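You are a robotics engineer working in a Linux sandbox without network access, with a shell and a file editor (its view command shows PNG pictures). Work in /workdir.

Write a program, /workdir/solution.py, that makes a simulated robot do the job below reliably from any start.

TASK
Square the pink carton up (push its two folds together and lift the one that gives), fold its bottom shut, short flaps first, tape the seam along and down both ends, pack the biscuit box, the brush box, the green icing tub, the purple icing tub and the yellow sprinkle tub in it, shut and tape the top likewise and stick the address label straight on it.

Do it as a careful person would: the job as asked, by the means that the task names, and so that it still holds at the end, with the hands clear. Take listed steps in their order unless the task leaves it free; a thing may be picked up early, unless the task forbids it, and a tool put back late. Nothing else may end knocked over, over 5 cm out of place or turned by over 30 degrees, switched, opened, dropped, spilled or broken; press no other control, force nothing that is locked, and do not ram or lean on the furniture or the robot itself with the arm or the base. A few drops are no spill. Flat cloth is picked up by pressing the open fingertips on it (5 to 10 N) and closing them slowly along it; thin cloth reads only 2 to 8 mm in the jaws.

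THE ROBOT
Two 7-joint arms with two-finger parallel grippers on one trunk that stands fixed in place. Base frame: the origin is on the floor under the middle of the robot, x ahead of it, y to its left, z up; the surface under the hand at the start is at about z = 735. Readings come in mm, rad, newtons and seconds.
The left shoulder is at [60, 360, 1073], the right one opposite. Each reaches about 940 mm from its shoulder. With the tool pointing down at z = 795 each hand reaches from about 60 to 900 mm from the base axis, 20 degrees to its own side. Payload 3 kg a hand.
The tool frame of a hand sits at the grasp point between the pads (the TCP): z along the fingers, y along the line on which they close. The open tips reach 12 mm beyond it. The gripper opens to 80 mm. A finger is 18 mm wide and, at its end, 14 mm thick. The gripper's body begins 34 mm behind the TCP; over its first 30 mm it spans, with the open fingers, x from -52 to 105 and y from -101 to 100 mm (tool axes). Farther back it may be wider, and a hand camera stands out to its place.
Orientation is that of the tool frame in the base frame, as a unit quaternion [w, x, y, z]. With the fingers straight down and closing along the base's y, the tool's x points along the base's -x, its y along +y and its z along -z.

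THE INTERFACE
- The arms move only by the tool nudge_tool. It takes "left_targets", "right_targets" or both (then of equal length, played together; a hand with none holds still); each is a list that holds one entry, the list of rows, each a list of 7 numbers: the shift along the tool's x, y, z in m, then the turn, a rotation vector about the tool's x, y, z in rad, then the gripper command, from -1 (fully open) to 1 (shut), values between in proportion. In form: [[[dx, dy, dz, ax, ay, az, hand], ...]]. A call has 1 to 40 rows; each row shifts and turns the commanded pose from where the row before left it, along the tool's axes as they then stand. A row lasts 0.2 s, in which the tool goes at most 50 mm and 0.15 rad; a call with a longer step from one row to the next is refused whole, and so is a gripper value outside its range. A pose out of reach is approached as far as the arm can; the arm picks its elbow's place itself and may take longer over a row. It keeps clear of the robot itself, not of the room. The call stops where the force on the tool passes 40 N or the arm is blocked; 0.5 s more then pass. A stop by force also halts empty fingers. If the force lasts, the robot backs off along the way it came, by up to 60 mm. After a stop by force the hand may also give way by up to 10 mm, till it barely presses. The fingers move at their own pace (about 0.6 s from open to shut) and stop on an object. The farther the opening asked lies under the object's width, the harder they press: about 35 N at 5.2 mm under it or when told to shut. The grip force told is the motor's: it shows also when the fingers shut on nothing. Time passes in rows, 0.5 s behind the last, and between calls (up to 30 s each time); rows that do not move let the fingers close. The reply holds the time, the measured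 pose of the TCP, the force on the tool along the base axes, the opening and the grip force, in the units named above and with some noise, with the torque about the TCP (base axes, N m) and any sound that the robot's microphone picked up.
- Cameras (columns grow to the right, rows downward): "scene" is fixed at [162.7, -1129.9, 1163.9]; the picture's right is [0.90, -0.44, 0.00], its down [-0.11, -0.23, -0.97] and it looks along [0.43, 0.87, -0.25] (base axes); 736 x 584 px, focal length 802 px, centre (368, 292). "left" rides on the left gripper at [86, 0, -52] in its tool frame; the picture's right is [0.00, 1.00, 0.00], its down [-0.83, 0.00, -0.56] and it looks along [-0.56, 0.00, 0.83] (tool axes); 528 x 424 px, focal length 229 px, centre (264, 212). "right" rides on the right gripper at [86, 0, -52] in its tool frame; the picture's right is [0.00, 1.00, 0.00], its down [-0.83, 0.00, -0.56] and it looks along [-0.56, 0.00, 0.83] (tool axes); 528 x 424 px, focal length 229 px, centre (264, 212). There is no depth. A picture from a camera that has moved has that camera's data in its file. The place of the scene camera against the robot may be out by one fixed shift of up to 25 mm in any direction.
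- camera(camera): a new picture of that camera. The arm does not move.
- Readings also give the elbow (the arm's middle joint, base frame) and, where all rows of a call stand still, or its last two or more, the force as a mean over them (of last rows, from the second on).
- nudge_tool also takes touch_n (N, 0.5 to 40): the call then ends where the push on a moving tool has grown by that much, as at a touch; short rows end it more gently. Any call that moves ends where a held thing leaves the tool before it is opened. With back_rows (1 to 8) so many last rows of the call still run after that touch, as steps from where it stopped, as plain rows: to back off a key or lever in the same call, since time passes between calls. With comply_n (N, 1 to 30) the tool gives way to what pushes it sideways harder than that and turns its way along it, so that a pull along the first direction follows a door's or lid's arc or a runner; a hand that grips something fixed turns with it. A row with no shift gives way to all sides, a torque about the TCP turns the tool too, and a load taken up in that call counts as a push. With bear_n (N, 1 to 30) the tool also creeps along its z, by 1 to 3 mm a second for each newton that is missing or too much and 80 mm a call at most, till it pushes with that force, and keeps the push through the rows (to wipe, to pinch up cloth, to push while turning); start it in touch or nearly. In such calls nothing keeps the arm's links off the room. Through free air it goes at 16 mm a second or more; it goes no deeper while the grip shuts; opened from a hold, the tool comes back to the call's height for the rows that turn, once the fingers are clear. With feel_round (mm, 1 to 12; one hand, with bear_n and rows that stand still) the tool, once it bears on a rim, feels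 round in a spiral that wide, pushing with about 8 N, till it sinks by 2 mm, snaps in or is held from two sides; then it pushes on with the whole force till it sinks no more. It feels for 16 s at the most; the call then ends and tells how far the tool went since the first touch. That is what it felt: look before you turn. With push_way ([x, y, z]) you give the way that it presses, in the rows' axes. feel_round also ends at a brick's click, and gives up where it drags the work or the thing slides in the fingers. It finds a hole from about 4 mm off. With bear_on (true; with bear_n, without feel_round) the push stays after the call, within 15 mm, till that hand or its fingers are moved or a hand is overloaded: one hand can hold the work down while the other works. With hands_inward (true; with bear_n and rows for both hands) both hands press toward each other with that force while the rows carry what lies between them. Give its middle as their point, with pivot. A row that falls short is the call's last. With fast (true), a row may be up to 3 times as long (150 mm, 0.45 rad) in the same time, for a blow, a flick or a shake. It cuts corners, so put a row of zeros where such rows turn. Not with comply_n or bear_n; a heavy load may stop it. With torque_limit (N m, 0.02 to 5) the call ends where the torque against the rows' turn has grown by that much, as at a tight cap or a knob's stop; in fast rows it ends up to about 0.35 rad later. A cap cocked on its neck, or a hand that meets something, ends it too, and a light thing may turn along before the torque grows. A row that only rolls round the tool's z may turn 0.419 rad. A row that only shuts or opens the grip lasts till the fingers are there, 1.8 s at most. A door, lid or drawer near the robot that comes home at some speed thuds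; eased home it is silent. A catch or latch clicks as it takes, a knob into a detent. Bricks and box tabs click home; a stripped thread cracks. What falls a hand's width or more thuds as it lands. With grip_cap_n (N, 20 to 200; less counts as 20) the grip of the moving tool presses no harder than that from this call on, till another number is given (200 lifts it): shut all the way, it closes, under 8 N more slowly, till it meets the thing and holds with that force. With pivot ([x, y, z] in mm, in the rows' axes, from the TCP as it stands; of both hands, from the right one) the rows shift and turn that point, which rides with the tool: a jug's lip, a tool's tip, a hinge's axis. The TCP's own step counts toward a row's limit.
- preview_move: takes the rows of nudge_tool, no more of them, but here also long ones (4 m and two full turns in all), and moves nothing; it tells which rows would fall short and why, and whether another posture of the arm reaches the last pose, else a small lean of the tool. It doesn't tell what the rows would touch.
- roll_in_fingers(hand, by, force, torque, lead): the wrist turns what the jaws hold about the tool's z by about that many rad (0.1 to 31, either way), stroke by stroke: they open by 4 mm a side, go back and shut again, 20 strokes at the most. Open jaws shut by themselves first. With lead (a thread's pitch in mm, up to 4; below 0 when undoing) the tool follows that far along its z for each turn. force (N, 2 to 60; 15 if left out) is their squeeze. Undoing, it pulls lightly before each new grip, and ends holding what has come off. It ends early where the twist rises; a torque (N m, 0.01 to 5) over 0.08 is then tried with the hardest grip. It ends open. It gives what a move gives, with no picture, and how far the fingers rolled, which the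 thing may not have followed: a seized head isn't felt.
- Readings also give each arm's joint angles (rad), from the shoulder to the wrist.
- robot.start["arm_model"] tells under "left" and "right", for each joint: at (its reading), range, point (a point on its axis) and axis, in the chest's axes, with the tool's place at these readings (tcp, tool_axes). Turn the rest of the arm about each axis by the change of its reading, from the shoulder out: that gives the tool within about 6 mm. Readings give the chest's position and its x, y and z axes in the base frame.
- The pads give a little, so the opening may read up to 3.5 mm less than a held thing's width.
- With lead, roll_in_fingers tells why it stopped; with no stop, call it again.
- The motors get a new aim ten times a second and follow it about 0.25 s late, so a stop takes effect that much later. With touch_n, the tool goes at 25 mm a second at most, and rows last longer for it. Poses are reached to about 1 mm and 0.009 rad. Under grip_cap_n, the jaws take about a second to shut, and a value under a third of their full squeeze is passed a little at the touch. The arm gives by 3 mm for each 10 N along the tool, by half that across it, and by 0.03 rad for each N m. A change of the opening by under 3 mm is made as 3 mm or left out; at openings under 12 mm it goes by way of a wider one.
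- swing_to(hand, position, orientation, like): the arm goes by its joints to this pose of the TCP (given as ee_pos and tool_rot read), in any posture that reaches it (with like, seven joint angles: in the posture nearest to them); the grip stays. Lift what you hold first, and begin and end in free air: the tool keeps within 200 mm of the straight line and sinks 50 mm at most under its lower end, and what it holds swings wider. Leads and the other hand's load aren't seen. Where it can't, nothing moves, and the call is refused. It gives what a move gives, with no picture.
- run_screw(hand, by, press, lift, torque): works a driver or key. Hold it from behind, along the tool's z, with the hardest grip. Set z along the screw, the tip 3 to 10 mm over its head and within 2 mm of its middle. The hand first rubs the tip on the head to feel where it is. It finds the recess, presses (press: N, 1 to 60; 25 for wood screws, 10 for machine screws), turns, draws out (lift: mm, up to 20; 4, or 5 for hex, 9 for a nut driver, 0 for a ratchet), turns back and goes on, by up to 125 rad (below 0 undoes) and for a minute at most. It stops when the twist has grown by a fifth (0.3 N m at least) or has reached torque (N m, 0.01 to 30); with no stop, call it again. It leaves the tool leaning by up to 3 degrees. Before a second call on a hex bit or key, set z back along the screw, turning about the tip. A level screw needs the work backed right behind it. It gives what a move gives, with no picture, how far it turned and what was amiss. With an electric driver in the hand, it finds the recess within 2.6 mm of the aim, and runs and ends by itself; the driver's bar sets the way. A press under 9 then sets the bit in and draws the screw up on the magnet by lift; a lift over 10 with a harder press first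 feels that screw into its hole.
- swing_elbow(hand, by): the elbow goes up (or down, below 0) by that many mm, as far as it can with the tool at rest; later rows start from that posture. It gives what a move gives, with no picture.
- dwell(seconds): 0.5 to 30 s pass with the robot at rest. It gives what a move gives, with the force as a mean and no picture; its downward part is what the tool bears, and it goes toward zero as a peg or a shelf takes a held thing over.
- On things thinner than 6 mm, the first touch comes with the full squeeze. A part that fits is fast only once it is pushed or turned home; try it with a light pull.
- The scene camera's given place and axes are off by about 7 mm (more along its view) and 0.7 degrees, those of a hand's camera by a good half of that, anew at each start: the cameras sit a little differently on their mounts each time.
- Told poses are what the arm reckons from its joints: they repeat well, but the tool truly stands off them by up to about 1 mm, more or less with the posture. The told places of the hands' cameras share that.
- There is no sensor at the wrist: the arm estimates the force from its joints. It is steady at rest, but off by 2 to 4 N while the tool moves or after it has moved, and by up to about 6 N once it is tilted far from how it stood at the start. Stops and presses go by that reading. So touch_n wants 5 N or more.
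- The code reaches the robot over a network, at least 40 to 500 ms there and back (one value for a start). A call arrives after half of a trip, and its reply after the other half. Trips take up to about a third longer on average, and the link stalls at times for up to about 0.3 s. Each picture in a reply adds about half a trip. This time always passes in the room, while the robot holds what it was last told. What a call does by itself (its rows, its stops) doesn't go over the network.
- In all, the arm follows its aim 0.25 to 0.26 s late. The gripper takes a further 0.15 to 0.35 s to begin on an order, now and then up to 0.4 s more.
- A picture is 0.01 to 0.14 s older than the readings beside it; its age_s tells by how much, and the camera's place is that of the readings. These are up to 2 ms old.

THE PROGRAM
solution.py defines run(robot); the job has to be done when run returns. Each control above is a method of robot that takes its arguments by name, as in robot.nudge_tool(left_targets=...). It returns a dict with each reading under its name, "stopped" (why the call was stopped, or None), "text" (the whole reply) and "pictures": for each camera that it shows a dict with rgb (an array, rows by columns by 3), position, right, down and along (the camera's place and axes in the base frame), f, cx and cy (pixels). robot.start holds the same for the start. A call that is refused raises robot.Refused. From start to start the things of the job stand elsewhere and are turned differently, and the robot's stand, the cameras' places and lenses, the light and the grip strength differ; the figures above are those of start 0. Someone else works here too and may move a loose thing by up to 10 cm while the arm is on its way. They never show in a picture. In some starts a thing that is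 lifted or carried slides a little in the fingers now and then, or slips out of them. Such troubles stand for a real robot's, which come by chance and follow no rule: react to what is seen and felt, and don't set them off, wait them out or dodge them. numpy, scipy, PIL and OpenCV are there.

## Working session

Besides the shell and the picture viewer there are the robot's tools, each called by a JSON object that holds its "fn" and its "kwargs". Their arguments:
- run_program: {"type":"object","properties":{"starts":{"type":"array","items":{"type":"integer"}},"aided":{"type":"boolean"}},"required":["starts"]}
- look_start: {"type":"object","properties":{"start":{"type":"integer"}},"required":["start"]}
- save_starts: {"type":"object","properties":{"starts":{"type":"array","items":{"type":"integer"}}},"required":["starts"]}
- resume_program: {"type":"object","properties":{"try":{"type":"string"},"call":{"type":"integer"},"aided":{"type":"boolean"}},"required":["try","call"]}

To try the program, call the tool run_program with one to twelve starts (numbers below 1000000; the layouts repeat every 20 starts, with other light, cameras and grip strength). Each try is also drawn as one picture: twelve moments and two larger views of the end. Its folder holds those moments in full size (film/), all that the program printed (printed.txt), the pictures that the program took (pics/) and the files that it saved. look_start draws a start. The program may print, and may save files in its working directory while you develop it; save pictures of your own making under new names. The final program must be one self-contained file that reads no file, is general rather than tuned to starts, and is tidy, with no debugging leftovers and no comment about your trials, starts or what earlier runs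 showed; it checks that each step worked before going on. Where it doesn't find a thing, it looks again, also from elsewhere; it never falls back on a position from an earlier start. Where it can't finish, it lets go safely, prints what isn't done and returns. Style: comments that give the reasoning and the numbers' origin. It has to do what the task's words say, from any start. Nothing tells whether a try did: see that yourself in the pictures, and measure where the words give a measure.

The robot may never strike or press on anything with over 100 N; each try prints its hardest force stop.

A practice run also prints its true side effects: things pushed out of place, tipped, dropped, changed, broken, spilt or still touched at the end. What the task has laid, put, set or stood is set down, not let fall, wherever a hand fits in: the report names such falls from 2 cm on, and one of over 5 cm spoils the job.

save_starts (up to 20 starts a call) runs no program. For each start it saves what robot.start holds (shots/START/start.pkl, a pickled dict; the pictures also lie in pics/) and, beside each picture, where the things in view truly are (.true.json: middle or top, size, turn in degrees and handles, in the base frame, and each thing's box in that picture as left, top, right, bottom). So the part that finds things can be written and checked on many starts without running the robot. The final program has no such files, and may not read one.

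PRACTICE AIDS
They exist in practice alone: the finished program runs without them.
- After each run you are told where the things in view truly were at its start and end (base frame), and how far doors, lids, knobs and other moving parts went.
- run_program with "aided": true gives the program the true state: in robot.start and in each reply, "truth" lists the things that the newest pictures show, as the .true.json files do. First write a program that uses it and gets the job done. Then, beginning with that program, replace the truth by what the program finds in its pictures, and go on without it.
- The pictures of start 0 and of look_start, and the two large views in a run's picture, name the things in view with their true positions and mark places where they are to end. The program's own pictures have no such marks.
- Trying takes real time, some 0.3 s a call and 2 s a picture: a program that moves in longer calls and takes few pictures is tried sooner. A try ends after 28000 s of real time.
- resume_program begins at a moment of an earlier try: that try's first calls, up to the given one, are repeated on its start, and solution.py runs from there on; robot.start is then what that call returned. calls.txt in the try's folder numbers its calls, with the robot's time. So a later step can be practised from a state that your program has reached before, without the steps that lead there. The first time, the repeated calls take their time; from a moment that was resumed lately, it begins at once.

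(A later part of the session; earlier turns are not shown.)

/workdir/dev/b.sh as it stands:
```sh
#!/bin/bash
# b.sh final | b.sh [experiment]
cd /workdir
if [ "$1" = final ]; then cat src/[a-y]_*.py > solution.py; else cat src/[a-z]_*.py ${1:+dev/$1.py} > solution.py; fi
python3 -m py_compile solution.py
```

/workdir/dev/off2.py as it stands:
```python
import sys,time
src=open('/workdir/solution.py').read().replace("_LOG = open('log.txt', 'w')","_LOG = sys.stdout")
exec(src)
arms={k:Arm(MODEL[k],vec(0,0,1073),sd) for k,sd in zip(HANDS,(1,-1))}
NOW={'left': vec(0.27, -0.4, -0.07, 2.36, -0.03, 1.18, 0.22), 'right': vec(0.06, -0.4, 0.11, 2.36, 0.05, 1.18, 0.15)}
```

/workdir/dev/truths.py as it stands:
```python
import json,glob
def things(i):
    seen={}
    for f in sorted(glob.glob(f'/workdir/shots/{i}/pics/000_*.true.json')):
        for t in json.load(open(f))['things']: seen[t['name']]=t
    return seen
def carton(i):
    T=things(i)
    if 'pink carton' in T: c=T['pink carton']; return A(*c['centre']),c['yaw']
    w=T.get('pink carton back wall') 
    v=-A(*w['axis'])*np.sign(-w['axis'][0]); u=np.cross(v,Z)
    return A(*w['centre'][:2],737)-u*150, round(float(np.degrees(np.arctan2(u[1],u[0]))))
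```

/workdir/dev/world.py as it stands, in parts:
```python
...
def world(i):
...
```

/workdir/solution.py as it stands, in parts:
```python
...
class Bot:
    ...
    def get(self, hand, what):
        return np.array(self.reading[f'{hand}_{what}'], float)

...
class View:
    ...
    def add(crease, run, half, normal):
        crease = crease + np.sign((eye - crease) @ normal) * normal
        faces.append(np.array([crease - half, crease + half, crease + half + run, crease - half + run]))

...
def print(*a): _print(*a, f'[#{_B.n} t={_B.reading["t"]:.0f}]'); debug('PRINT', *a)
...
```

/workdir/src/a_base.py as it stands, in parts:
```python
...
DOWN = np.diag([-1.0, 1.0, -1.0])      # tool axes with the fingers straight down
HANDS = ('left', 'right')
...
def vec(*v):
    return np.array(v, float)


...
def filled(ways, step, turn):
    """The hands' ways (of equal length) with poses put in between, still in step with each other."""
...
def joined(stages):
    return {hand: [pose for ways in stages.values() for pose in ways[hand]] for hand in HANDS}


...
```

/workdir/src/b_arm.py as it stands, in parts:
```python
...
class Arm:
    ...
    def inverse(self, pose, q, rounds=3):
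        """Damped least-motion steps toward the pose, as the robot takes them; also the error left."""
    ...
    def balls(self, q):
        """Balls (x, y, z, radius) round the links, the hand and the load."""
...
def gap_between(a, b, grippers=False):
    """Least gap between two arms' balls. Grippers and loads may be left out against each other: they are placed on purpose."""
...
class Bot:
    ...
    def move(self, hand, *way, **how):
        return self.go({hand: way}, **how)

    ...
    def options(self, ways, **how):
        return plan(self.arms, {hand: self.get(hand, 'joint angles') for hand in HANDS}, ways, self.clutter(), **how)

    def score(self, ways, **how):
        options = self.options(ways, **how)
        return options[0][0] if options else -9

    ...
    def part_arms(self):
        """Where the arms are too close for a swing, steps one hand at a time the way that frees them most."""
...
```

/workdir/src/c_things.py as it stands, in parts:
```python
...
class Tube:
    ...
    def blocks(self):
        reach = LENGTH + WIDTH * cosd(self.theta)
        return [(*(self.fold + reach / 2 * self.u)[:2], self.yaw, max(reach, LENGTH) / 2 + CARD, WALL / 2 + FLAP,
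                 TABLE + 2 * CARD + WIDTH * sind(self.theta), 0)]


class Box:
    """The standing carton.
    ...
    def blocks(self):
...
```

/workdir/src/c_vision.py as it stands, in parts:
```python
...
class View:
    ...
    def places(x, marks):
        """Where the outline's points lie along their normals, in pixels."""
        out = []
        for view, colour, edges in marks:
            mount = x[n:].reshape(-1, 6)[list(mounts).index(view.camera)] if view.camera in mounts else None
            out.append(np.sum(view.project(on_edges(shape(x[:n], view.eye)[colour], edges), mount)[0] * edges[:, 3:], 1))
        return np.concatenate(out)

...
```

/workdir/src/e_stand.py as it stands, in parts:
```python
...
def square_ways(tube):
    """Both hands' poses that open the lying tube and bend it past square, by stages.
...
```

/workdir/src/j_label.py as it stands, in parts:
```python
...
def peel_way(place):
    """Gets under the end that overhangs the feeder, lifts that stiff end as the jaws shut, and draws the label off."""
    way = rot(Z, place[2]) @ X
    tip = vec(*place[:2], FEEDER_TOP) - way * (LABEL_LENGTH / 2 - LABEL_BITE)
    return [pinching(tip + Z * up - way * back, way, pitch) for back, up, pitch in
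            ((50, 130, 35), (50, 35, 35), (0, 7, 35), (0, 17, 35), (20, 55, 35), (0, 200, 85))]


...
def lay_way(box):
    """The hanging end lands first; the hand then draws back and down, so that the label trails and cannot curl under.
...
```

```bash
cd /workdir && cat src/i_pack.py src/j_label.py src/k_main.py src/z_dev.py
```

```text
# ---------------------------------------------------------------- packing

# The short flaps are bent far into the carton to make them stay, which leaves the goods only the middle 60 mm
# of its length: three tubs on the floor, the biscuit box across them and the brush box on top. The hand is
# nearly as long as the opening, so it dips in tilted and leans its camera clear of the rim.
# `bite` is the TCP's height as a thing is taken and `depth` as it is let go, both above the work top: taken by its
# top, a thing hangs as deep into the carton as can be.
Berth = namedtuple('Berth', 'along across bite depth tilt lean')
BERTHS = dict(zip(GOODS, (Berth(-18, 36, 37, 61, 14, 20), Berth(-18, -36, 37, 61, 14, 20), Berth(18, 0, 37, 61, 14, 14),
                          Berth(0, 0, 32, 75, 0, 14), Berth(0, 0, 15, 93, 0, 0))))


def pick_way(name, place, turn):
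    pose = vec(*place[:2], TABLE + BERTHS[name].bite), leaning(rot(Z, place[2] + turn) @ X, -BERTHS[name].lean)
    return [shifted(pose, Z * rise) for rise in (240, 45, 0)]


def stow_way(name, box, side):
    berth = BERTHS[name]
    R = rot(np.cross(box.s * (np.sign(berth.along) or 1), Z), berth.tilt) @ leaning(box.f * side, -berth.lean)
    return [(box.foot(up) + berth.along * box.s + berth.across * box.f, R) for up in (265, 165, berth.depth)]


def stow_side(b, name, hand):
    """To which side of the carton the hand's camera is best turned, as (score, side)."""
    sides = [np.sign(BERTHS[name].across)] if BERTHS[name].across else (-1, 1)
    return max((b.score({hand: stow_way(name, b.box, side)}, alone=True), side) for side in sides)


def picks(b, name, box, place=None):
    """Turns at which the hand fits over the thing, as (room, turn), roomiest first."""
    length, width, _, _ = GOODS[name]
    place, blocks = b.places[name] if place is None else place, b.clutter(name)
    if box:                                                # with its splayed flaps
        blocks += [(*box.rim[:2], box.yaw, along, across, box.rim[2] + 35, 0) for along, across in ((END + 72, 78), (END, 78 + 72))]
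    return sorted(((min(gap_to_blocks(hand_balls(pick_way(name, place, turn)[2:], width + 18), blocks), 15), turn)
                   for turn in range(0, 360, 15 if length == width else 180)), reverse=True)


def draw_out(b, name):
    """Slides a box clear where something tall beside it leaves no room for the hand's body.

    For that the fingers stand in line with the box, so that the body is no wider than it.
    """
    length, width, height, _ = GOODS[name]
    blocks = b.clutter(name) + b.blocks['carton']

    def way_for(place, turn):
        pose = vec(*place[:2], TABLE + height + TIP), rot(Z, place[2] + turn) @ DOWN
        return [shifted(pose, Z * rise) for rise in (220, 0)]

    def merit(move, turn):
        here, there = b.places[name], b.places[name] + move
        room = min(gap_to_blocks(hand_balls(way_for(here, turn)[1:] + way_for(there, turn)[1:], 60), blocks),
                   gap_to_blocks(outline(cuboid(there, length, width, 9, 9)[[0, 2, 6, 4]]), blocks))
        return (min(room, 8) + picks(b, name, None, there)[0][0] + picks(b, name, b.box, there)[0][0] / 4
                - np.linalg.norm(move) / 12)

    moves = [vec(dx, dy, 0) for dx in range(-60, 21, 20) for dy in range(-60, 61, 20)]
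    move, turn = max(((move, turn) for move in moves for turn in (90, -90)), key=lambda choice: merit(*choice))
    hand = max(HANDS, key=lambda hand: b.score({hand: way_for(b.places[name], turn)}, alone=True))
    b.park(other(hand))
    b.ready({hand: way_for(b.places[name], turn)}, 60)
    start = close_in(b, hand, name, lambda place: way_for(place, turn))[1]
    b.drag(hand, start, shifted(start, move))
    note(b, name, b.places[name] + move)
    if not find(b, name, look(b, hand)):
        raise Trouble(f'the {name} is not seen')


def make_way(b):
    """Slides the carton away from the next of the goods where the hand does not fit between."""
    waiting = [name for name in GOODS if name not in b.packed]

    def merit(box):
        passed = [Box(x, y, 90, True) for x, y in ((box.rim[0], b.box.rim[1]), box.rim[:2])]
        if min(gap_to_blocks(footprint(at), b.clutter()) for at in passed) < 8:
            return -np.inf
        rooms = [min(picks(b, name, box)[0][0], 10) for name in waiting]
        return 2 * rooms[0] + sum(rooms) - np.abs(box.rim - b.box.rim).sum() / 25

    if picks(b, waiting[0], b.box)[0][0] < 8:
        x, y, _ = b.box.rim
        xs = [x, *np.arange(x - 25, max(b.edge + 70, 320), -25)]
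        shove(b, max((Box(x, y + dy, 90, True) for x in xs for dy in range(-100, 101, 25)), key=merit))


def fetch(b, name):
    length, width, height, _ = GOODS[name]
    for _ in range(3):
        if length > width and picks(b, name, None)[0][0] < 5:
            draw_out(b, name)
    make_way(b)
    choices = []
    for hand in HANDS:
        stowing = stow_side(b, name, hand)[0]
        for room, turn in picks(b, name, b.box)[:16]:
            way = pick_way(name, b.places[name], turn)
            if options := b.options({hand: way}, alone=True):
                swing = np.abs(options[0][1][hand] - b.get(hand, 'joint angles')).max()
                # The leaflet leans back right behind the goods, so the hand should reach little past them.
                past = (hand_balls(way[2:], width + 18) - np.r_[way[2][0], 0]) @ vec(1, 0, -0.5, 1)
                choices.append((min(options[0][0], stowing, 0.3) + room / 30 - swing / 50 - past.max() / 250, hand, turn))
    if not choices:
        raise Trouble(f'the {name} is out of reach')
    _, hand, turn = max(choices)
    b.park(other(hand))
    b.ready({hand: pick_way(name, b.places[name], turn)}, width + 18)
    way = close_in(b, hand, name, lambda place: pick_way(name, place, turn))
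    b.move(hand, way[1])
    if b.move(hand, way[2], step=5, touch_n=8) and b.aim[hand][0][2] > way[2][0][2] + 3:
        raise Trouble(f'the hand meets something above the {name}')
    radius = 0.65 * max(width, height)
    b.take(hand, name, width, np.array([[x * (length - width), 0, BERTHS[name].bite - height / 2, radius] for x in (-0.5, 0, 0.5)]))
    b.move(hand, way[0], step=25)


def stow(b, hand):
    name = b.held[hand].name
    width, side = GOODS[name][1], stow_side(b, name, hand)[1]

    def check():
        if not b.grips(hand, width):
            b.let_go(hand, width + 18)
            raise Trouble(f'the {name} has slipped out of the hand')

    check()
    b.ready({hand: stow_way(name, b.box, side)})
    way = stow_way(name, see_carton(b), side)
    b.move(hand, *way[:2])
    check()
    b.move(hand, shifted(way[2], 50 * Z), step=15)
    if b.move(hand, way[2], step=5, touch_n=7) and b.aim[hand][0][2] > way[2][0][2] + 14:
        raise Trouble(f'the {name} does not go in')
    b.let_go(hand, width + 8)
    b.move(hand, way[1], step=15)
    b.move(hand, way[0])


def lies_inside(b, name, views):
    """Whether a good part of the thing's top is seen in the carton; walls and shade may hide the rest."""
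    length, width, height, colour = GOODS[name]
    berth = BERTHS[name]
    level = b.box.foot(min(berth.depth - berth.bite, 6 if length == width else 99) + height)
    points = level + grid(np.arange(-96, 97, 4), np.arange(-68, 69, 4), 0) @ rot(Z, b.box.yaw).T
    return max(np.prod(view.share(colour, points)) for view in views) * 4 * 4 > 0.15 * length * width


def pack(b, name):
    if not b.held:
        if name not in b.blocks and lies_inside(b, name, look(b, *HANDS)):
            return b.packed.append(name)
        fetch(b, name)
    hand, = b.held
    stow(b, hand)
    if not lies_inside(b, name, look(b, hand)):
        raise Trouble(f'the {name} is not seen in the carton')
    b.packed.append(name)


def shut_top(b):
    if max(b.box.flaps.values()) < -30:
        shove(b, work_place(b, True))
    shut(b)


# ---------------------------------------------------------------- the address label

LABEL_BITE = 17                  # how much of the label's free end the fingers take


def pinching(tip, way, pitch):
    """The left hand's pose that holds the label at this point, running along `way` and down by `pitch`.

    The fingers cross the label at 35 degrees. Straight along it, the wrist would be stretched and could not turn.
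    """
    R = frame(way * cosd(pitch) - Z * sind(pitch), np.cross(Z, way)) @ rot(Y, 35)
    return tip - R[:, 2] * TIP, R


def peel_way(place):
    """Gets under the end that overhangs the feeder, lifts that stiff end as the jaws shut, and draws the label off."""
    way = rot(Z, place[2]) @ X
    tip = vec(*place[:2], FEEDER_TOP) - way * (LABEL_LENGTH / 2 - LABEL_BITE)
    return [pinching(tip + Z * up - way * back, way, pitch) for back, up, pitch in
            ((50, 130, 35), (50, 35, 35), (0, 7, 35), (0, 17, 35), (20, 55, 35), (0, 200, 85))]


def label_spot(box, along):
    # As on the leaflet: in the middle of one long flap's length, 33 mm beside the seam.
    return box.top + 33 * box.f + along * box.s


def lay_way(box):
    """The hanging end lands first; the hand then draws back and down, so that the label trails and cannot curl under.

    Held flatter than this, the wrist would be stretched and the elbow would swing out to the wall.
    """
    return [pinching(label_spot(box, along) + up * Z, -box.s, pitch) for along, up, pitch in
            ((50, 190, 85), (-21, 122, 65), (-21, 90, 65), (-2, 79, 65), (17, 59, 65), (28, 39, 65), (35, 23, 65))]


def press_way(box, along, lean):
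    pose = tip_pose(label_spot(box, along), leaning(-box.s, lean), 1 if lean else 0)
    return [shifted(pose, up * Z) for up in (10, -8)]


def press(b, way):
    """Comes down to a touch and 3 mm on, which is some 10 N."""
    b.move('right', way[0], step=20)
    b.move('right', way[1], touch_n=6)
    b.shift('right', -3 * Z, still=3)


def peel(b):
    b.park('right')
    b.ready({'left': peel_way(b.places['label']) + lay_way(b.box)}, 50)
    close_in(b, 'left', 'label', lambda place: peel_way(place)[:3])
    way = peel_way(b.places['label'])
    b.move('left', way[1])
    b.move('left', way[2], step=6, still=1)
    b.jaws('left', 14)
    b.move('left', way[3], step=4, still=4, jaws=0)
    b.held['left'] = Hold('label', b.places['label'], way[3])
    b.move('left', way[4], step=6)
    b.move('left', way[5], lay_way(b.box)[0], step=25)


def lay_label(b):
    """The right hand pins the label's far end before the left one lets go; it would else follow the fingers."""
    way = lay_way(b.box)
    if b.score({'left': way}, stay=('left',), alone=True) < 0.25:
        with suppress(Trouble):
            b.ready({'left': way})                         # the long way here has let the posture drift
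    watch = shifted(press_way(b.box, -45, 35)[0], 130 * Z - 70 * b.box.s)
    b.ready({'left': way + way[-1:], 'right': [watch] * len(way) + press_way(b.box, -30, 55)[1:]}, 36, stay=('left',))
    box = see_carton(b, 'scene', 'right')
    way = lay_way(box)
    b.move('left', *way[:2], step=15)
    b.move('left', *way[2:], step=5)
    first, second = (press_way(box, along, 55) for along in (-46, -30))
    press(b, first)
    b.move('right', first[0])
    press(b, second)
    b.let_go('left', 8)
    b.packed.append('label')
    b.move('left', pinching(label_spot(box, 60) + 43 * Z, -box.s, 65), step=3)
    b.move('left', shifted(way[0], 50 * box.s))
    b.move('right', second[0])


def rub_label(b):
    b.park('left')
    for along in (-8, 18, 44, -40):
        way = press_way(b.box, along, 0)
        press(b, way)
        b.move('right', way[0])
    b.shift('right', 150 * Z)


def label_on_top(b):
    """The label's (x, y, yaw) on the carton, or None."""
    b.home()
    views, guess = look(b), vec(*label_spot(b.box, 0)[:2], b.box.yaw)
    guesses = [guess + np.r_[along * b.box.s[:2], 0] for along in (0, -25, 25)]
    return best_fit(views[1:], label_shape(b.box.top[2]), guesses, vec(30, 30, 20), 0.5)


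def stick_label(b):
    if b.held or label_on_top(b) is None:
        if not b.held:
            peel(b)
        lay_label(b)
    else:
        b.ready({'right': [shifted(press_way(b.box, 0, 0)[0], 150 * Z), *press_way(b.box, 0, 0)]}, 36)
    rub_label(b)
    place = label_on_top(b)
    if place is None:
        raise Trouble('the label is not seen on the carton')
    if abs(place[2] - b.box.yaw) > 10:
        print(f'The label is {abs(place[2] - b.box.yaw):.0f} degrees off straight.')


# ---------------------------------------------------------------- the job

STEPS = (('finding the things', survey), ('squaring the carton up', square_up), ('standing it bottom up', upend),
         ('folding the bottom shut', shut), ('taping the bottom', seal), ('turning the carton over', turn_over),
         ('opening its top out', open_out), *((f'packing the {name}', partial(pack, name=name)) for name in GOODS),
         ('folding the top shut', shut_top), ('taping the top', seal), ('sticking the label on', stick_label))
TRIES = 4                        # each step looks at how things stand and does only what is still missing


def withdraw(b):
    """Lifts the hands straight up out of whatever they are in, the higher one first."""
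    b.aim = {hand: b.pose(hand) for hand in HANDS}
    clear = max([TABLE + 200] + [block[5] + 70 for block in b.blocks.get('carton', [])])
    for hand in sorted(HANDS, key=lambda hand: -b.aim[hand][0][2]):
        rise = clear + 130 * (hand in b.held) - b.aim[hand][0][2]
        if rise > 0:
            with suppress(Trouble):                        # as high as it goes; the swing from there checks its way
                b.shift(hand, rise * Z, step=15)
    b.part_arms()


def give_up(b):
    """Sets down what is still held, where it was taken, and rests the hands."""
    for hand, (name, _, grip) in list(b.held.items()):
        if name == 'tape gun':
            put_gun_back(b)
        else:
            b.ready({hand: [shifted(grip, 200 * Z), grip]})
            b.move(hand, shifted(grip, 30 * Z), step=20)
            b.move(hand, grip, step=5, touch_n=7)
            b.let_go(hand, min(b.get(hand, 'grip_width') + 16, 80))
            b.shift(hand, 200 * Z, step=20)
    b.home()


def carry_out(b, words, step):
    for tried in range(TRIES):
        try:
            if tried and step is not survey and not b.held:
                survey(b)
            step(b)
            return True
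        except Trouble as trouble:
            print(f'While {words}: {trouble}.')
            withdraw(b)
    return False


def run(robot):
    b = Bot(robot)
    for k, (words, step) in enumerate(STEPS):
        if not carry_out(b, words, step):
            print('Not done: ' + ', '.join(words for words, _ in STEPS[k:]) + '.')
            try:
                give_up(b)
            except Trouble as trouble:
                print(f'While clearing the hands: {trouble}.')
            return
    print('The carton is packed, taped and labelled.')


# ---- development only
import json, time, traceback
np.set_printoptions(precision=1, suppress=True, linewidth=200)
_LOG = open('log.txt', 'w'); _LOOKS = open('looks.jsonl', 'w')
def debug(*a):
    _LOG.write(' '.join(str(x) for x in a) + '\n'); _LOG.flush()
_print = print
def print(*a): _print(*a, f'[#{_B.n} t={_B.reading["t"]:.0f}]'); debug('PRINT', *a)
def _wrap(owner, name):
    def deco(new):
        old = owner[name] if isinstance(owner, dict) else getattr(owner, name)
        f = lambda *a, **k: new(old, *a, **k)
        owner.__setitem__(name, f) if isinstance(owner, dict) else setattr(owner, name, f)
    return deco
G = globals()
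@_wrap(Bot, '__init__')
def _(old, self, robot):
    global _B
    old(self, robot); self.truth = {}; self.n = 0; self.step = ''; _B = self
@_wrap(Bot, 'call')
def _(old, b, control, **kw):
    try: rep = old(b, control, **kw)
    except Trouble as e:
        debug('   >>', str(e)[:200]); raise
    b.n += 1
    for t in rep.get('truth') or []: b.truth[t['name']] = t
    if control != 'camera':
        hs = [h for h in HANDS if h + '_targets' in kw or kw.get('hand') == h]
        where = '<'.join(f.name for f in traceback.extract_stack()[::-1] if f.name not in ('_', '<lambda>', 'call', 'go', 'move', 'shift', 'run', 'carry_out', '<genexpr>', 'swing'))
        debug(f"#{b.n} {b.reading['t']:.0f}s", '<'.join(where.split('<')[:2]), *(f"{h[0].upper()}{b.get(h,'ee_pos').round().astype(int)} F{b.get(h,'contact_force').round().astype(int)} w{b.get(h,'grip_width')}" for h in hs))
    for l in rep['text'].split('\n'):
        if not any(l.startswith(k) for k in ('t:', 'left_', 'right_', 'chest', 'left joints', 'right joints', 'taken', 'hardest press', 'stops so far')): debug('   >>', l[:300])
    return rep
@_wrap(Bot, 'route')
def _(old, b, hand, *a):
    gap, route = old(b, hand, *a)
    if gap < 12: debug('   route', hand, len(route), round(gap))
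    return gap, route
@_wrap(Bot, 'ready')
def _(old, b, ways, jaws=None, **k):
    s = b.score(ways, **k)
    if s < 0.12: debug('   ready score', round(s, 2))
    return old(b, ways, jaws, **k)
@_wrap(G, 'look')
def _(old, b, *cams, **k):
    b.truth = {}; V = old(b, *cams, **k)
    _LOOKS.write(json.dumps({'n': b.n, 'kind': traceback.extract_stack()[-3].name, 'step': b.step, 'cams': cams or CAMERAS, 'truth': b.truth, 'mounts': b.mounts,
                             'reading': {k: v for k, v in b.reading.items() if k.startswith(('left_', 'right_')) or k == 't'}}, default=lambda a: np.asarray(a).tolist()) + '\n'); _LOOKS.flush()
    return V
_FITS = []
@_wrap(G, 'fit')
def _(old, *a, **k):
    r = old(*a, **k); _FITS.append(f'{r[1]:.2f}/{r[2]}'); return r
def _fits():
    s = ' '.join(_FITS); _FITS.clear(); return s
def true_carton(T, standing):
    th = ([T[n]['now'] for n in T if n.endswith(('left wall', 'right wall'))] + [180 - T[n]['now'] for n in T if n.endswith('back wall')] + [np.nan])[0]
    if 'pink carton' not in T: return None
    c = T['pink carton']; a = vec(cosd(c['yaw']), sind(c['yaw']), 0)
    if not standing: return vec(*(vec(*c['centre']) - 105 * a)[:2], c['yaw'], th)
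    up = c['centre'][2] < 845; t0 = 90 if np.isnan(th) else th; n = np.cross(Z, a) * (-1 if up else 1)
    C = vec(*c['centre']) + n * (1.5 + 75 * sind(t0)) + a * 75 * cosd(t0); box = Box(C[0], C[1], c['yaw'], up, 0, [np.nan] * 4)
    for name, t in T.items():
        if name.endswith('top flap' if up else 'bottom flap'):
            d = vec(*t['pivot']) - box.rim
            box.flaps[('left' if d @ box.s > 0 else 'right') if abs(d @ box.s) > 50 else ('far' if d @ box.f > 0 else 'near')] = t['now']
    box.skew = (90 - th) * np.sign((a @ box.s) * (n @ box.f)); return box.numbers()
@_wrap(G, 'find_carton')
def _(old, b, views):
    ok = old(b, views); t = true_carton(b.truth, bool(b.box)); x = (b.box or b.tube).numbers() if ok else None
    e = None if t is None or x is None else x - t
    debug(f'   #{b.n} carton', x if x is None else x.round(), _fits(), *([] if e is None else ['err', e[:4], 'true', t[4:].round(), 'BAD' * bool(np.abs(e[:2]).max() > 3 and b.lessons)])); return ok
@_wrap(G, 'find')
def _(old, b, name, views):
    ok = old(b, name, views); t = b.truth.get({'tape gun': 'red tape gun', 'label': 'address label'}.get(name, name)); e = []
    if ok and t:
        e = b.places[name] - vec(*t.get('handles', [t['centre']])[0][:2], t['yaw'] + 90 * (name == 'label')); e[2] = wrap(e[2], 180) * (not name.endswith('tub')); e = ['err', e, 'BAD' * bool(np.abs(e).max() > (3 if len(views) < 3 else 5))]
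    debug(f'   #{b.n} find', name, b.places[name].round() if ok else None, _fits(), *e); return ok
@_wrap(G, 'see_held')
def _(old, b, hand, *c):
    s = old(b, hand, *c); name, place, grip = b.held[hand]; t = b.truth.get({'tape gun': 'red tape gun'}.get(name, name)); p, R = b.pose(hand); e = []
    if t: e = ['true', grip[1].T @ (vec(*place[:2], TABLE + (GOODS[name][2] / 2 if name in GOODS else 29)) - grip[0]) - R.T @ (vec(*t.get('handles', [t['centre']])[0]) - p)]
    debug(f'   #{b.n} held', name, s, _fits(), *e); return s
@_wrap(G, 'lies_inside')
def _(old, b, name, views):
    ok = old(b, name, views); t = b.truth.get(name); box = b.box
    debug(f'   #{b.n} inside', name, ok, *([vec((vec(*t['centre']) - box.rim) @ box.s, (vec(*t['centre']) - box.rim) @ box.f, t['centre'][2]).round(), 'tilt', t['tilt']] if t else [])); return ok
for _n in ('taped', 'label_on_top', 'work_place'):
    @_wrap(G, _n)
    def _(old, b, *a, _n=_n):
        r = old(b, *a); debug(f'   #{b.n}', _n, r.numbers()[:2] if isinstance(r, Box) else r, _fits())
        if _n == 'label_on_top' and r is not None: d = vec(*r[:2], 0) - b.box.foot(-TABLE); print('label at', vec(d @ b.box.s, d @ b.box.f, r[2] - b.box.yaw))
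        return r
@_wrap(G, 'learn_mounts')
def _(old, b, views):
    try: old(b, views)
    finally: debug('   mounts', b.mounts, _fits())
@_wrap(G, 'carry_out')
def _(old, b, words, step):
    b.step = words; debug('=====', words, b.n, b.reading['t'], 'cpu', round(time.process_time()))
    try: return old(b, words, step)
    except Exception:
        debug(traceback.format_exc()); raise
```

```bash
cd /workdir && dev/b.sh && cat > dev/undef.py <<'E'
import ast, builtins, sys
src = open('/workdir/solution.py').read(); t = ast.parse(src)
defined = set(dir(builtins))
for n in ast.walk(t):
    if isinstance(n, (ast.FunctionDef, ast.ClassDef)): defined.add(n.name)
    elif isinstance(n, ast.Name) and isinstance(n.ctx, ast.Store): defined.add(n.id)
    elif isinstance(n, ast.arg): defined.add(n.arg)
    elif isinstance(n, ast.alias): defined.add((n.asname or n.name).split('.')[0])
    elif isinstance(n, ast.ExceptHandler) and n.name: defined.add(n.name)
used = {n.id for n in ast.walk(t) if isinstance(n, ast.Name) and isinstance(n.ctx, ast.Load)}
attrs = {n.attr for n in ast.walk(t) if isinstance(n, ast.Attribute)}
print('undefined', used - defined)
top = {n.name for n in ast.walk(t) if isinstance(n, (ast.FunctionDef, ast.ClassDef))} | {x.id for n in t.body if isinstance(n, ast.Assign) for tg in n.targets for x in ast.walk(tg) if isinstance(x, ast.Name)}
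print('unused', top - used - attrs)
print('long', [(i + 1, len(l)) for i, l in enumerate(src.split('\n')) if len(l) > 130])
E
python3 dev/undef.py; cat dev/world.py; cat dev/fake.py | head -50
```

```text
undefined set()
unused {'__init__', 'heading', '_'}
long [(433, 138), (789, 139), (1542, 131), (1633, 132), (1712, 132), (1971, 181), (1972, 224), (1974, 177), (1989, 161), (1990, 193), (1999, 152), (2008, 137), (2014, 197), (2019, 239), (2023, 150), (2024, 173), (2029, 195), (2034, 158)]
import sys, glob, json, pickle, time
for f in sorted(glob.glob('/workdir/src/[a-y]_*.py')): exec(open(f).read())
np.set_printoptions(precision=1, suppress=True, linewidth=200)
class Rb:
    def __init__(s,i): s.start=pickle.load(open(f'/workdir/shots/{i%20}/start.pkl','rb'))
def things(i):
    seen={}
    for f in sorted(glob.glob(f'/workdir/shots/{i}/pics/000_*.true.json')):
        for t in json.load(open(f))['things']: seen[t['name']]=t
    for d in sorted(glob.glob(f'/workdir/runs/*_start{i}/looks.jsonl')):
        for l in list(open(d))[:3]:
            l=json.loads(l)
            if l['n']<16:
                for n,t in l['truth'].items(): seen.setdefault(n,t)
    return seen
def true_tube(T):
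    if 'pink carton' in T:
        c = T['pink carton']; u = vec(cosd(c['yaw']), sind(c['yaw']), 0); o = vec(*c['centre'])
    else:
        w = T['pink carton back wall']; v = vec(*w['axis']) * np.sign(w['axis'][0]); u = np.cross(v, Z); o = vec(*w['centre']) - u * 150
    return Tube(*(o - 105 * u)[:2], heading(u), 2)
def world(i):
    b=Bot(Rb(i)); T=things(i); b.missing=[]
    for name in (*GOODS,'tape gun','label'):
        t=T.get({'tape gun': 'red tape gun', 'label': 'address label'}.get(name, name))
        if not t: b.missing.append(name); continue
        note(b,name,vec(*t.get('handles',[t['centre']])[0][:2], t['yaw']+90*(name=='label')))
    b.tube=true_tube(T); b.edge=(b.tube.fold+180*b.tube.u)[0]-150; b.T=T
    return b
"""Dry run of solution.py on a robot that only integrates its rows: finds crashes, tells nothing about physics."""
import sys,pickle,copy,time
exec(open('/workdir/dev/off2.py').read().replace("_LOG = sys.stdout","_LOG = open('/tmp/fake.log','w')"))
A=vec
exec(open('/workdir/dev/truths.py').read())
class Fake:
    class Refused(Exception): pass
    def __init__(s,i):
        s.start=pickle.load(open(f'/workdir/shots/{i}/start.pkl','rb')); s.T=list(things(i).values()); s.start['truth']=s.T
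        s.r={k:v for k,v in s.start.items() if k not in('pictures','truth')}; s.r.update(text='',stopped=None); s.n=0
        s.arms={h:Arm(s.start['arm_model'][h],vec(*s.start['chest position']),sd) for h,sd in zip(HANDS,(1,-1))}
    def pose(s,h):
        w,x,y,z=s.r[h+'_tool_rot']; return vec(*s.r[h+'_ee_pos']),Rotation.from_quat([x,y,z,w]).as_matrix()
    def put(s,h,p,R,q=None):
        x,y,z,w=Rotation.from_matrix(R).as_quat(); s.r[h+'_ee_pos']=p; s.r[h+'_tool_rot']=[w,x,y,z]
        s.r[h+'_joint angles']=s.arms[h].inverse((p,R),np.array([s.r[h+'_joint angles'] if q is None else q]))[0][0]
    def reply(s,dt): s.n+=1; s.r['t']+=dt; return dict(s.r)
    def nudge_tool(s,**k):
        for h in HANDS:
            for row in k.get(h+'_targets',[[]])[0]:
                assert np.linalg.norm(row[:3])<=0.05 and np.linalg.norm(row[3:6])<=0.15 and abs(row[6])<=1,row
                p,R=s.pose(h); s.put(h,p+R@vec(*row[:3])*1000,R@Rotation.from_rotvec(row[3:6]).as_matrix()); s.r[h+'_grip_width']=40*(1-row[6]); n=len(k[h+'_targets'][0])
        return s.reply(0.2*n+0.8)
    def swing_to(s,hand,position,orientation,like):
        w,x,y,z=orientation; s.put(hand,vec(*position),Rotation.from_quat([x,y,z,w]).as_matrix(),like); return s.reply(3)
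    def dwell(s,seconds): return s.reply(seconds)
    def camera(s,camera): return dict(s.reply(0.3),truth=s.T,pictures={camera:s.start['pictures'][camera]})
if __name__=='__main__':
    _wp=work_place
    def work_place(b,up):
        b.fake=_wp(b,up); return b.fake
    def see_box(b):
        if hasattr(b,'fake') and (not hasattr(b,'box') or b.box.upright!=b.fake.upright): b.box=b.fake
        return b.box
    for i in sys.argv[1:]:
        f=Fake(int(i)); t=time.time(); run(f); builtins_print('calls',f.n,'sim',round(f.r['t']),'cpu',round(time.time()-t))
```

```bash
cd /workdir && cat > dev/w8.py <<'E'
exec(open('/workdir/dev/world.py').read())
b = world(11)
# fake motion: integrate
def go(ways, **k):
    for hand, way in ways.items():
        arm = b.arms[hand]; q = b.get(hand, 'joint angles')[None]
        for pose in filled({hand: [b.aim[hand], *way]}, 30, 0.15)[hand]:
            q, e = arm.inverse(pose, q, 5)
        b.reading[f'{hand}_joint angles'] = q[0]; b.aim[hand] = way[-1]; print(hand, way[-1][0])
b.go = go
b.blocks['carton'] = b.tube.blocks()
b.move('left', (vec(560, 100, 1000), DOWN)); b.move('right', (vec(560, -100, 1000), DOWN))
g = lambda: gap_between(*(b.arms[h].balls(b.get(h, 'joint angles')) for h in HANDS), True)
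print(g()); t = time.time(); b.part_arms(); print(g(), time.time() - t)
t = time.time(); o = b.options(joined(square_ways(b.tube))); print(o[0], len(o), time.time() - t)
box = Box(510, -45, 90, True, 0, [90] * 4)
print(b.score({'left': peel_way(b.places['label']) + lay_way(box)}, alone=True))
E
python3 dev/w8.py
```

```text
left [ 560.  100. 1000.]
right [ 560. -100. 1000.]
-10.105410546025048
right [ 560. -130. 1000.]
right [ 560. -160. 1000.]
50.003552133964064 0.10081171989440918
(np.float64(0.587329357266827), {'left': array([ 0.1,  0.5,  0.2,  1.9, -0.1,  0.8, -1.3]), 'right': array([0.2, 0.3, 0. , 2.1, 0.1, 0.7, 0.3])}) 144 0.2701284885406494
0.5605864153420703
```

{"fn": "run_program", "kwargs": {"starts": [100,104,107,108,110,112,113,114,116,117,111,115], "aided": true}}

```text
start 100: the program ran to its end; ended at 971 s after 520 calls; force stops 0; side effects: none; picture: runs/075_start100/film.png
truly, at the start (base frame, mm): pink carton middle [586.0, -56.0, 737.0], turned -108.0 degrees; biscuit box middle [786.0, 44.0, 752.0], turned -62.0 degrees; pink carton inside top [544.0, -42.0, 813.0], turned -108.0 degrees; brush box middle [792.0, -124.0, 745.0], turned -71.0 degrees; green icing tub middle [753.0, -253.0, 753.0], turned -94.0 degrees; purple icing tub middle [564.0, 355.0, 753.0], turned -59.0 degrees; yellow sprinkle tub middle [658.0, 207.0, 753.0], turned 126.0 degrees; address label middle [811.0, 202.0, 810.0], turned -84.0 degrees; pink carton back wall middle [540.0, -199.0, 746.0], turned to 178.0 degrees (shut 90.0, open 0.0); pink carton back bottom flap middle [456.0, -171.0, 746.0], turned to 0.0 degrees (shut 90.0, open 0.0); pink carton right wall middle [531.0, -227.0, 739.0], turned to 2.0 degrees (shut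 90.0, open 0.0); pink carton right bottom flap middle [450.0, -201.0, 739.0], turned to -0.0 degrees (shut 90.0, open 0.0); pink carton back top flap middle [625.0, -226.0, 746.0], turned to 0.0 degrees (shut 90.0, open 0.0); pink carton right top flap middle [612.0, -253.0, 739.0], turned to -0.0 degrees (shut 90.0, open 0.0); pink carton front bottom flap middle [502.0, -29.0, 737.0], turned to 0.0 degrees (shut 90.0, open 0.0); pink carton left wall middle [595.0, -27.0, 743.0], turned to 2.0 degrees (shut 90.0, open 0.0)
truly, at the end (base frame, mm): pink carton middle [581.0, -2.0, 787.0], turned -93.0 degrees; address label middle [539.0, 0.0, 840.0], turned 177.0 degrees; pink carton right top flap middle [499.0, -69.0, 831.0], turned to 94.0 degrees (shut 90.0, open 0.0); pink carton left top flap middle [509.0, 68.0, 831.0], turned to 94.8 degrees (shut 90.0, open 0.0); pink carton right wall middle [499.0, -107.0, 787.0], turned to 87.9 degrees (shut 90.0, open 0.0); pink carton left wall middle [510.0, 106.0, 787.0], turned to 87.9 degrees (shut 90.0, open 0.0); pink carton back top flap middle [466.0, -1.0, 838.0], turned to 90.1 degrees (shut 90.0, open 0.0); red tape gun middle [638.0, -385.0, 764.0], turned 3.0 degrees; pink carton front top flap middle [543.0, 0.0, 838.0], turned to 90.4 degrees (shut 90.0, open 0.0)
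truly, parts that move: pink carton back wall turns from 90 (shut) to 0 (open) degrees: 178 at the start, 45 to 178 on the way, 92.1 at the end; pink carton back bottom flap turns from 90 (shut) to 0 (open) degrees: 0 at the start, -100.8 to 90.3 on the way, 90 at the end; pink carton right wall turns from 90 (shut) to 0 (open) degrees: 2 at the start, 2 to 135 on the way, 87.9 at the end; pink carton right bottom flap turns from 90 (shut) to 0 (open) degrees: -0 at the start, -0 to 150.4 on the way, 89.7 at the end; pink carton back top flap turns from 90 (shut) to 0 (open) degrees: 0 at the start, -123.8 to 90.5 on the way, 90.1 at the end; pink carton right top flap turns from 90 (shut) to 0 (open) degrees: -0 at the start, -124 to 156.3 on the way, 94 at the end; pink carton front bottom flap turns from 90 (shut) to 0 (open) degrees: 0 at the start, -100.8 to 90.4 on the way, 90 at the end; pink carton left wall turns from 90 (shut) to 0 (open) degrees: 2 at the start, 2 to 135 on the way, 87.9 at the end
label at [ 2.8 30.   0.2] [#520 t=970]
The carton is packed, taped and labelled. [#520 t=970]

start 104: the program ran to its end; ended at 1199 s after 646 calls; force stops 0; side effects: parcel gun is still touched; picture: runs/075_start104/film.png
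truly, at the start (base frame, mm): pink carton middle [505.0, 48.0, 737.0], turned -88.0 degrees; biscuit box middle [765.0, 119.0, 752.0], turned -30.0 degrees; pink carton inside top [460.0, 46.0, 813.0], turned -88.0 degrees; brush box middle [735.0, -85.0, 745.0], turned -105.0 degrees; green icing tub middle [747.0, -213.0, 753.0], turned -69.0 degrees; purple icing tub middle [537.0, 416.0, 753.0], turned -84.0 degrees; yellow sprinkle tub middle [409.0, 281.0, 753.0], turned -60.0 degrees; address label middle [744.0, 262.0, 810.0], turned -62.0 degrees; pink carton left wall middle [504.0, 78.0, 743.0], turned to 2.0 degrees (shut 90.0, open 0.0); pink carton left top flap middle [588.0, 82.0, 743.0], turned to 0.0 degrees (shut 90.0, open 0.0); pink carton left bottom flap middle [419.0, 74.0, 743.0], turned to 0.0 degrees (shut 90.0, open 0.0); red tape gun middle [541.0, -348.0, 764.0], turned 9.0 degrees; pink carton right top flap middle [597.0, -128.0, 739.0], turned to -0.0 degrees (shut 90.0, open 0.0); pink carton back top flap middle [600.0, -98.0, 746.0], turned to 0.0 degrees (shut 90.0, open 0.0); label feeder middle [767.0, 274.0, 772.0], turned -62.0 degrees; pink carton right wall middle [513.0, -132.0, 739.0], turned to 2.0 degrees (shut 90.0, open 0.0)
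truly, at the end (base frame, mm): pink carton middle [528.0, 47.0, 787.0], turned -96.0 degrees; address label middle [744.0, 262.0, 810.0], turned -62.0 degrees; red tape gun middle [475.0, 290.0, 1073.0], turned -95.0 degrees; pink carton left top flap middle [460.0, 120.0, 831.0], turned to 95.2 degrees (shut 90.0, open 0.0); pink carton left wall middle [462.0, 158.0, 787.0], turned to 87.6 degrees (shut 90.0, open 0.0); pink carton front top flap middle [490.0, 51.0, 838.0], turned to 90.4 degrees (shut 90.0, open 0.0); pink carton back top flap middle [413.0, 52.0, 838.0], turned to 90.3 degrees (shut 90.0, open 0.0); pink carton back wall middle [375.0, 56.0, 787.0], turned to 92.4 degrees (shut 90.0, open 0.0); label feeder middle [767.0, 274.0, 772.0], turned -62.0 degrees; pink carton right top flap middle [443.0, -17.0, 831.0], turned to 94.1 degrees (shut 90.0, open 0.0); pink carton front bottom flap middle [490.0, 51.0, 737.0], turned to 90.0 degrees (shut 90.0, open 0.0); pink carton back bottom flap middle [413.0, 52.0, 737.0], turned to 90.0 degrees (shut 90.0, open 0.0)
truly, parts that move: pink carton left wall turns from 90 (shut) to 0 (open) degrees: 2 at the start, 2 to 135 on the way, 87.6 at the end; pink carton left top flap turns from 90 (shut) to 0 (open) degrees: 0 at the start, -124.7 to 158.1 on the way, 95.2 at the end; pink carton left bottom flap turns from 90 (shut) to 0 (open) degrees: 0 at the start, 0 to 152.8 on the way, 89.7 at the end; pink carton right top flap turns from 90 (shut) to 0 (open) degrees: -0 at the start, -125.9 to 156.4 on the way, 94.1 at the end; pink carton back top flap turns from 90 (shut) to 0 (open) degrees: 0 at the start, -125.6 to 90.4 on the way, 90.3 at the end; pink carton right wall turns from 90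 (shut) to 0 (open) degrees: 2 at the start, 2 to 135 on the way, 87.6 at the end; pink carton back wall turns from 90 (shut) to 0 (open) degrees: 178 at the start, 45 to 178 on the way, 92.4 at the end; pink carton right bottom flap turns from 90 (shut) to 0 (open) degrees: -0 at the start, -0 to 153 on the way, 89.7 at the end
While squaring the carton up: the carton does not stay square. [#35 t=64]
While packing the purple icing tub: the purple icing tub has been moved. [#296 t=595]
While taping the top: the tape does not run along the seam and down both ends. [#530 t=1047]
While taping the top: a pose was out of reach. [#600 t=1177]
While taping the top: the arms find no way to their places. [#605 t=1188]
While taping the top: the arms find no way to their places. [#606 t=1191]
Not done: taping the top, sticking the label on. [#607 t=1196]
While clearing the hands: the arms find no way to their places. [#607 t=1196]

start 107: the program ran to its end; ended at 380 s after 253 calls; force stops 0; side effects: parcel gun is still touched; picture: runs/075_start107/film.png
truly, at the start (base frame, mm): pink carton middle [511.0, -37.0, 737.0], turned -99.0 degrees; biscuit box middle [737.0, 85.0, 752.0], turned -171.0 degrees; pink carton inside top [467.0, -30.0, 813.0], turned -99.0 degrees; brush box middle [689.0, -72.0, 745.0], turned -107.0 degrees; green icing tub middle [684.0, -264.0, 753.0], turned -84.0 degrees; purple icing tub middle [487.0, 361.0, 753.0], turned 73.0 degrees; yellow sprinkle tub middle [449.0, 212.0, 753.0], turned 30.0 degrees; address label middle [636.0, 270.0, 810.0], turned -117.0 degrees; pink carton back top flap middle [575.0, -199.0, 746.0], turned to 0.0 degrees (shut 90.0, open 0.0); pink carton right top flap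 middle [566.0, -228.0, 739.0], turned to -0.0 degrees (shut 90.0, open 0.0); red tape gun middle [531.0, -378.0, 764.0], turned 3.0 degrees; pink carton back wall middle [487.0, -185.0, 746.0], turned to 178.0 degrees (shut 90.0, open 0.0); pink carton right wall middle [482.0, -215.0, 739.0], turned to 2.0 degrees (shut 90.0, open 0.0); carton leaflet middle [851.0, -211.0, 868.0], turned -92.0 degrees; pink carton front top flap middle [599.0, -51.0, 737.0], turned to 0.0 degrees (shut 90.0, open 0.0); pink carton left top flap middle [600.0, -21.0, 743.0], turned to 0.0 degrees (shut 90.0, open 0.0)
truly, at the end (base frame, mm): pink carton middle [458.0, 56.0, 861.0], turned -95.0 degrees; biscuit box middle [737.0, 85.0, 752.0], turned -171.0 degrees; pink carton inside top [534.0, 49.0, 906.0], turned -95.0 degrees; brush box middle [689.0, -72.0, 745.0], turned -107.0 degrees; green icing tub middle [684.0, -264.0, 753.0], turned -84.0 degrees; purple icing tub middle [487.0, 361.0, 753.0], turned 73.0 degrees; yellow sprinkle tub middle [449.0, 212.0, 753.0], turned 30.0 degrees; address label middle [636.0, 270.0, 810.0], turned -117.0 degrees; red tape gun middle [536.0, 248.0, 1140.0], turned -101.0 degrees; pink carton left bottom flap middle [539.0, 114.0, 907.0], turned to 91.4 degrees (shut 90.0, open 0.0); pink carton left wall middle [544.0, 152.0, 861.0], turned to 87.4 degrees (shut 90.0, open 0.0); pink carton front bottom flap middle [471.0, 54.0, 948.0], turned to 20.9 degrees (shut 90.0, open 0.0); pink carton back bottom flap middle [581.0, 38.0, 937.0], turned to 49.8 degrees (shut 90.0, open 0.0); label feeder middle [659.0, 258.0, 772.0], turned -117.0 degrees; pink carton back wall middle [610.0, 35.0, 861.0], turned to 92.6 degrees (shut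 90.0, open 0.0); pink carton left top flap middle [544.0, 152.0, 777.0], turned to -0.0 degrees (shut 90.0, open 0.0)
truly, parts that move: pink carton back top flap turns from 90 (shut) to 0 (open) degrees: 0 at the start, -0.1 to 5.8 on the way, 1.2 at the end; pink carton right top flap turns from 90 (shut) to 0 (open) degrees: -0 at the start, -0 to -0 on the way, -0 at the end; pink carton back wall turns from 90 (shut) to 0 (open) degrees: 178 at the start, 45 to 178 on the way, 92.6 at the end; pink carton right wall turns from 90 (shut) to 0 (open) degrees: 2 at the start, 2 to 135 on the way, 87.4 at the end; pink carton front top flap turns from 90 (shut) to 0 (open) degrees: 0 at the start, -0.6 to 1.9 on the way, 0.3 at the end; pink carton left top flap turns from 90 (shut) to 0 (open) degrees: 0 at the start, 0 to 0 on the way, -0 at the end; pink carton right bottom flap turns from 90 (shut) to 0 (open) degrees: -0 at the start, -0 to 152.9 on the way, 91.9 at the end; pink carton back bottom flap turns from 90 (shut) to 0 (open) degrees: 0 at the start, -99.8 to 90.4 on the way, 49.8 at the end
While folding the bottom shut: a long flap jams on a short one. [#87 t=174]
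While taping the bottom: a pose was out of reach. [#178 t=339]
While taping the bottom: the arms find no way to their places. [#189 t=357]
While taping the bottom: the arms find no way to their places. [#192 t=364]
While taping the bottom: the arms find no way to their places. [#195 t=371]
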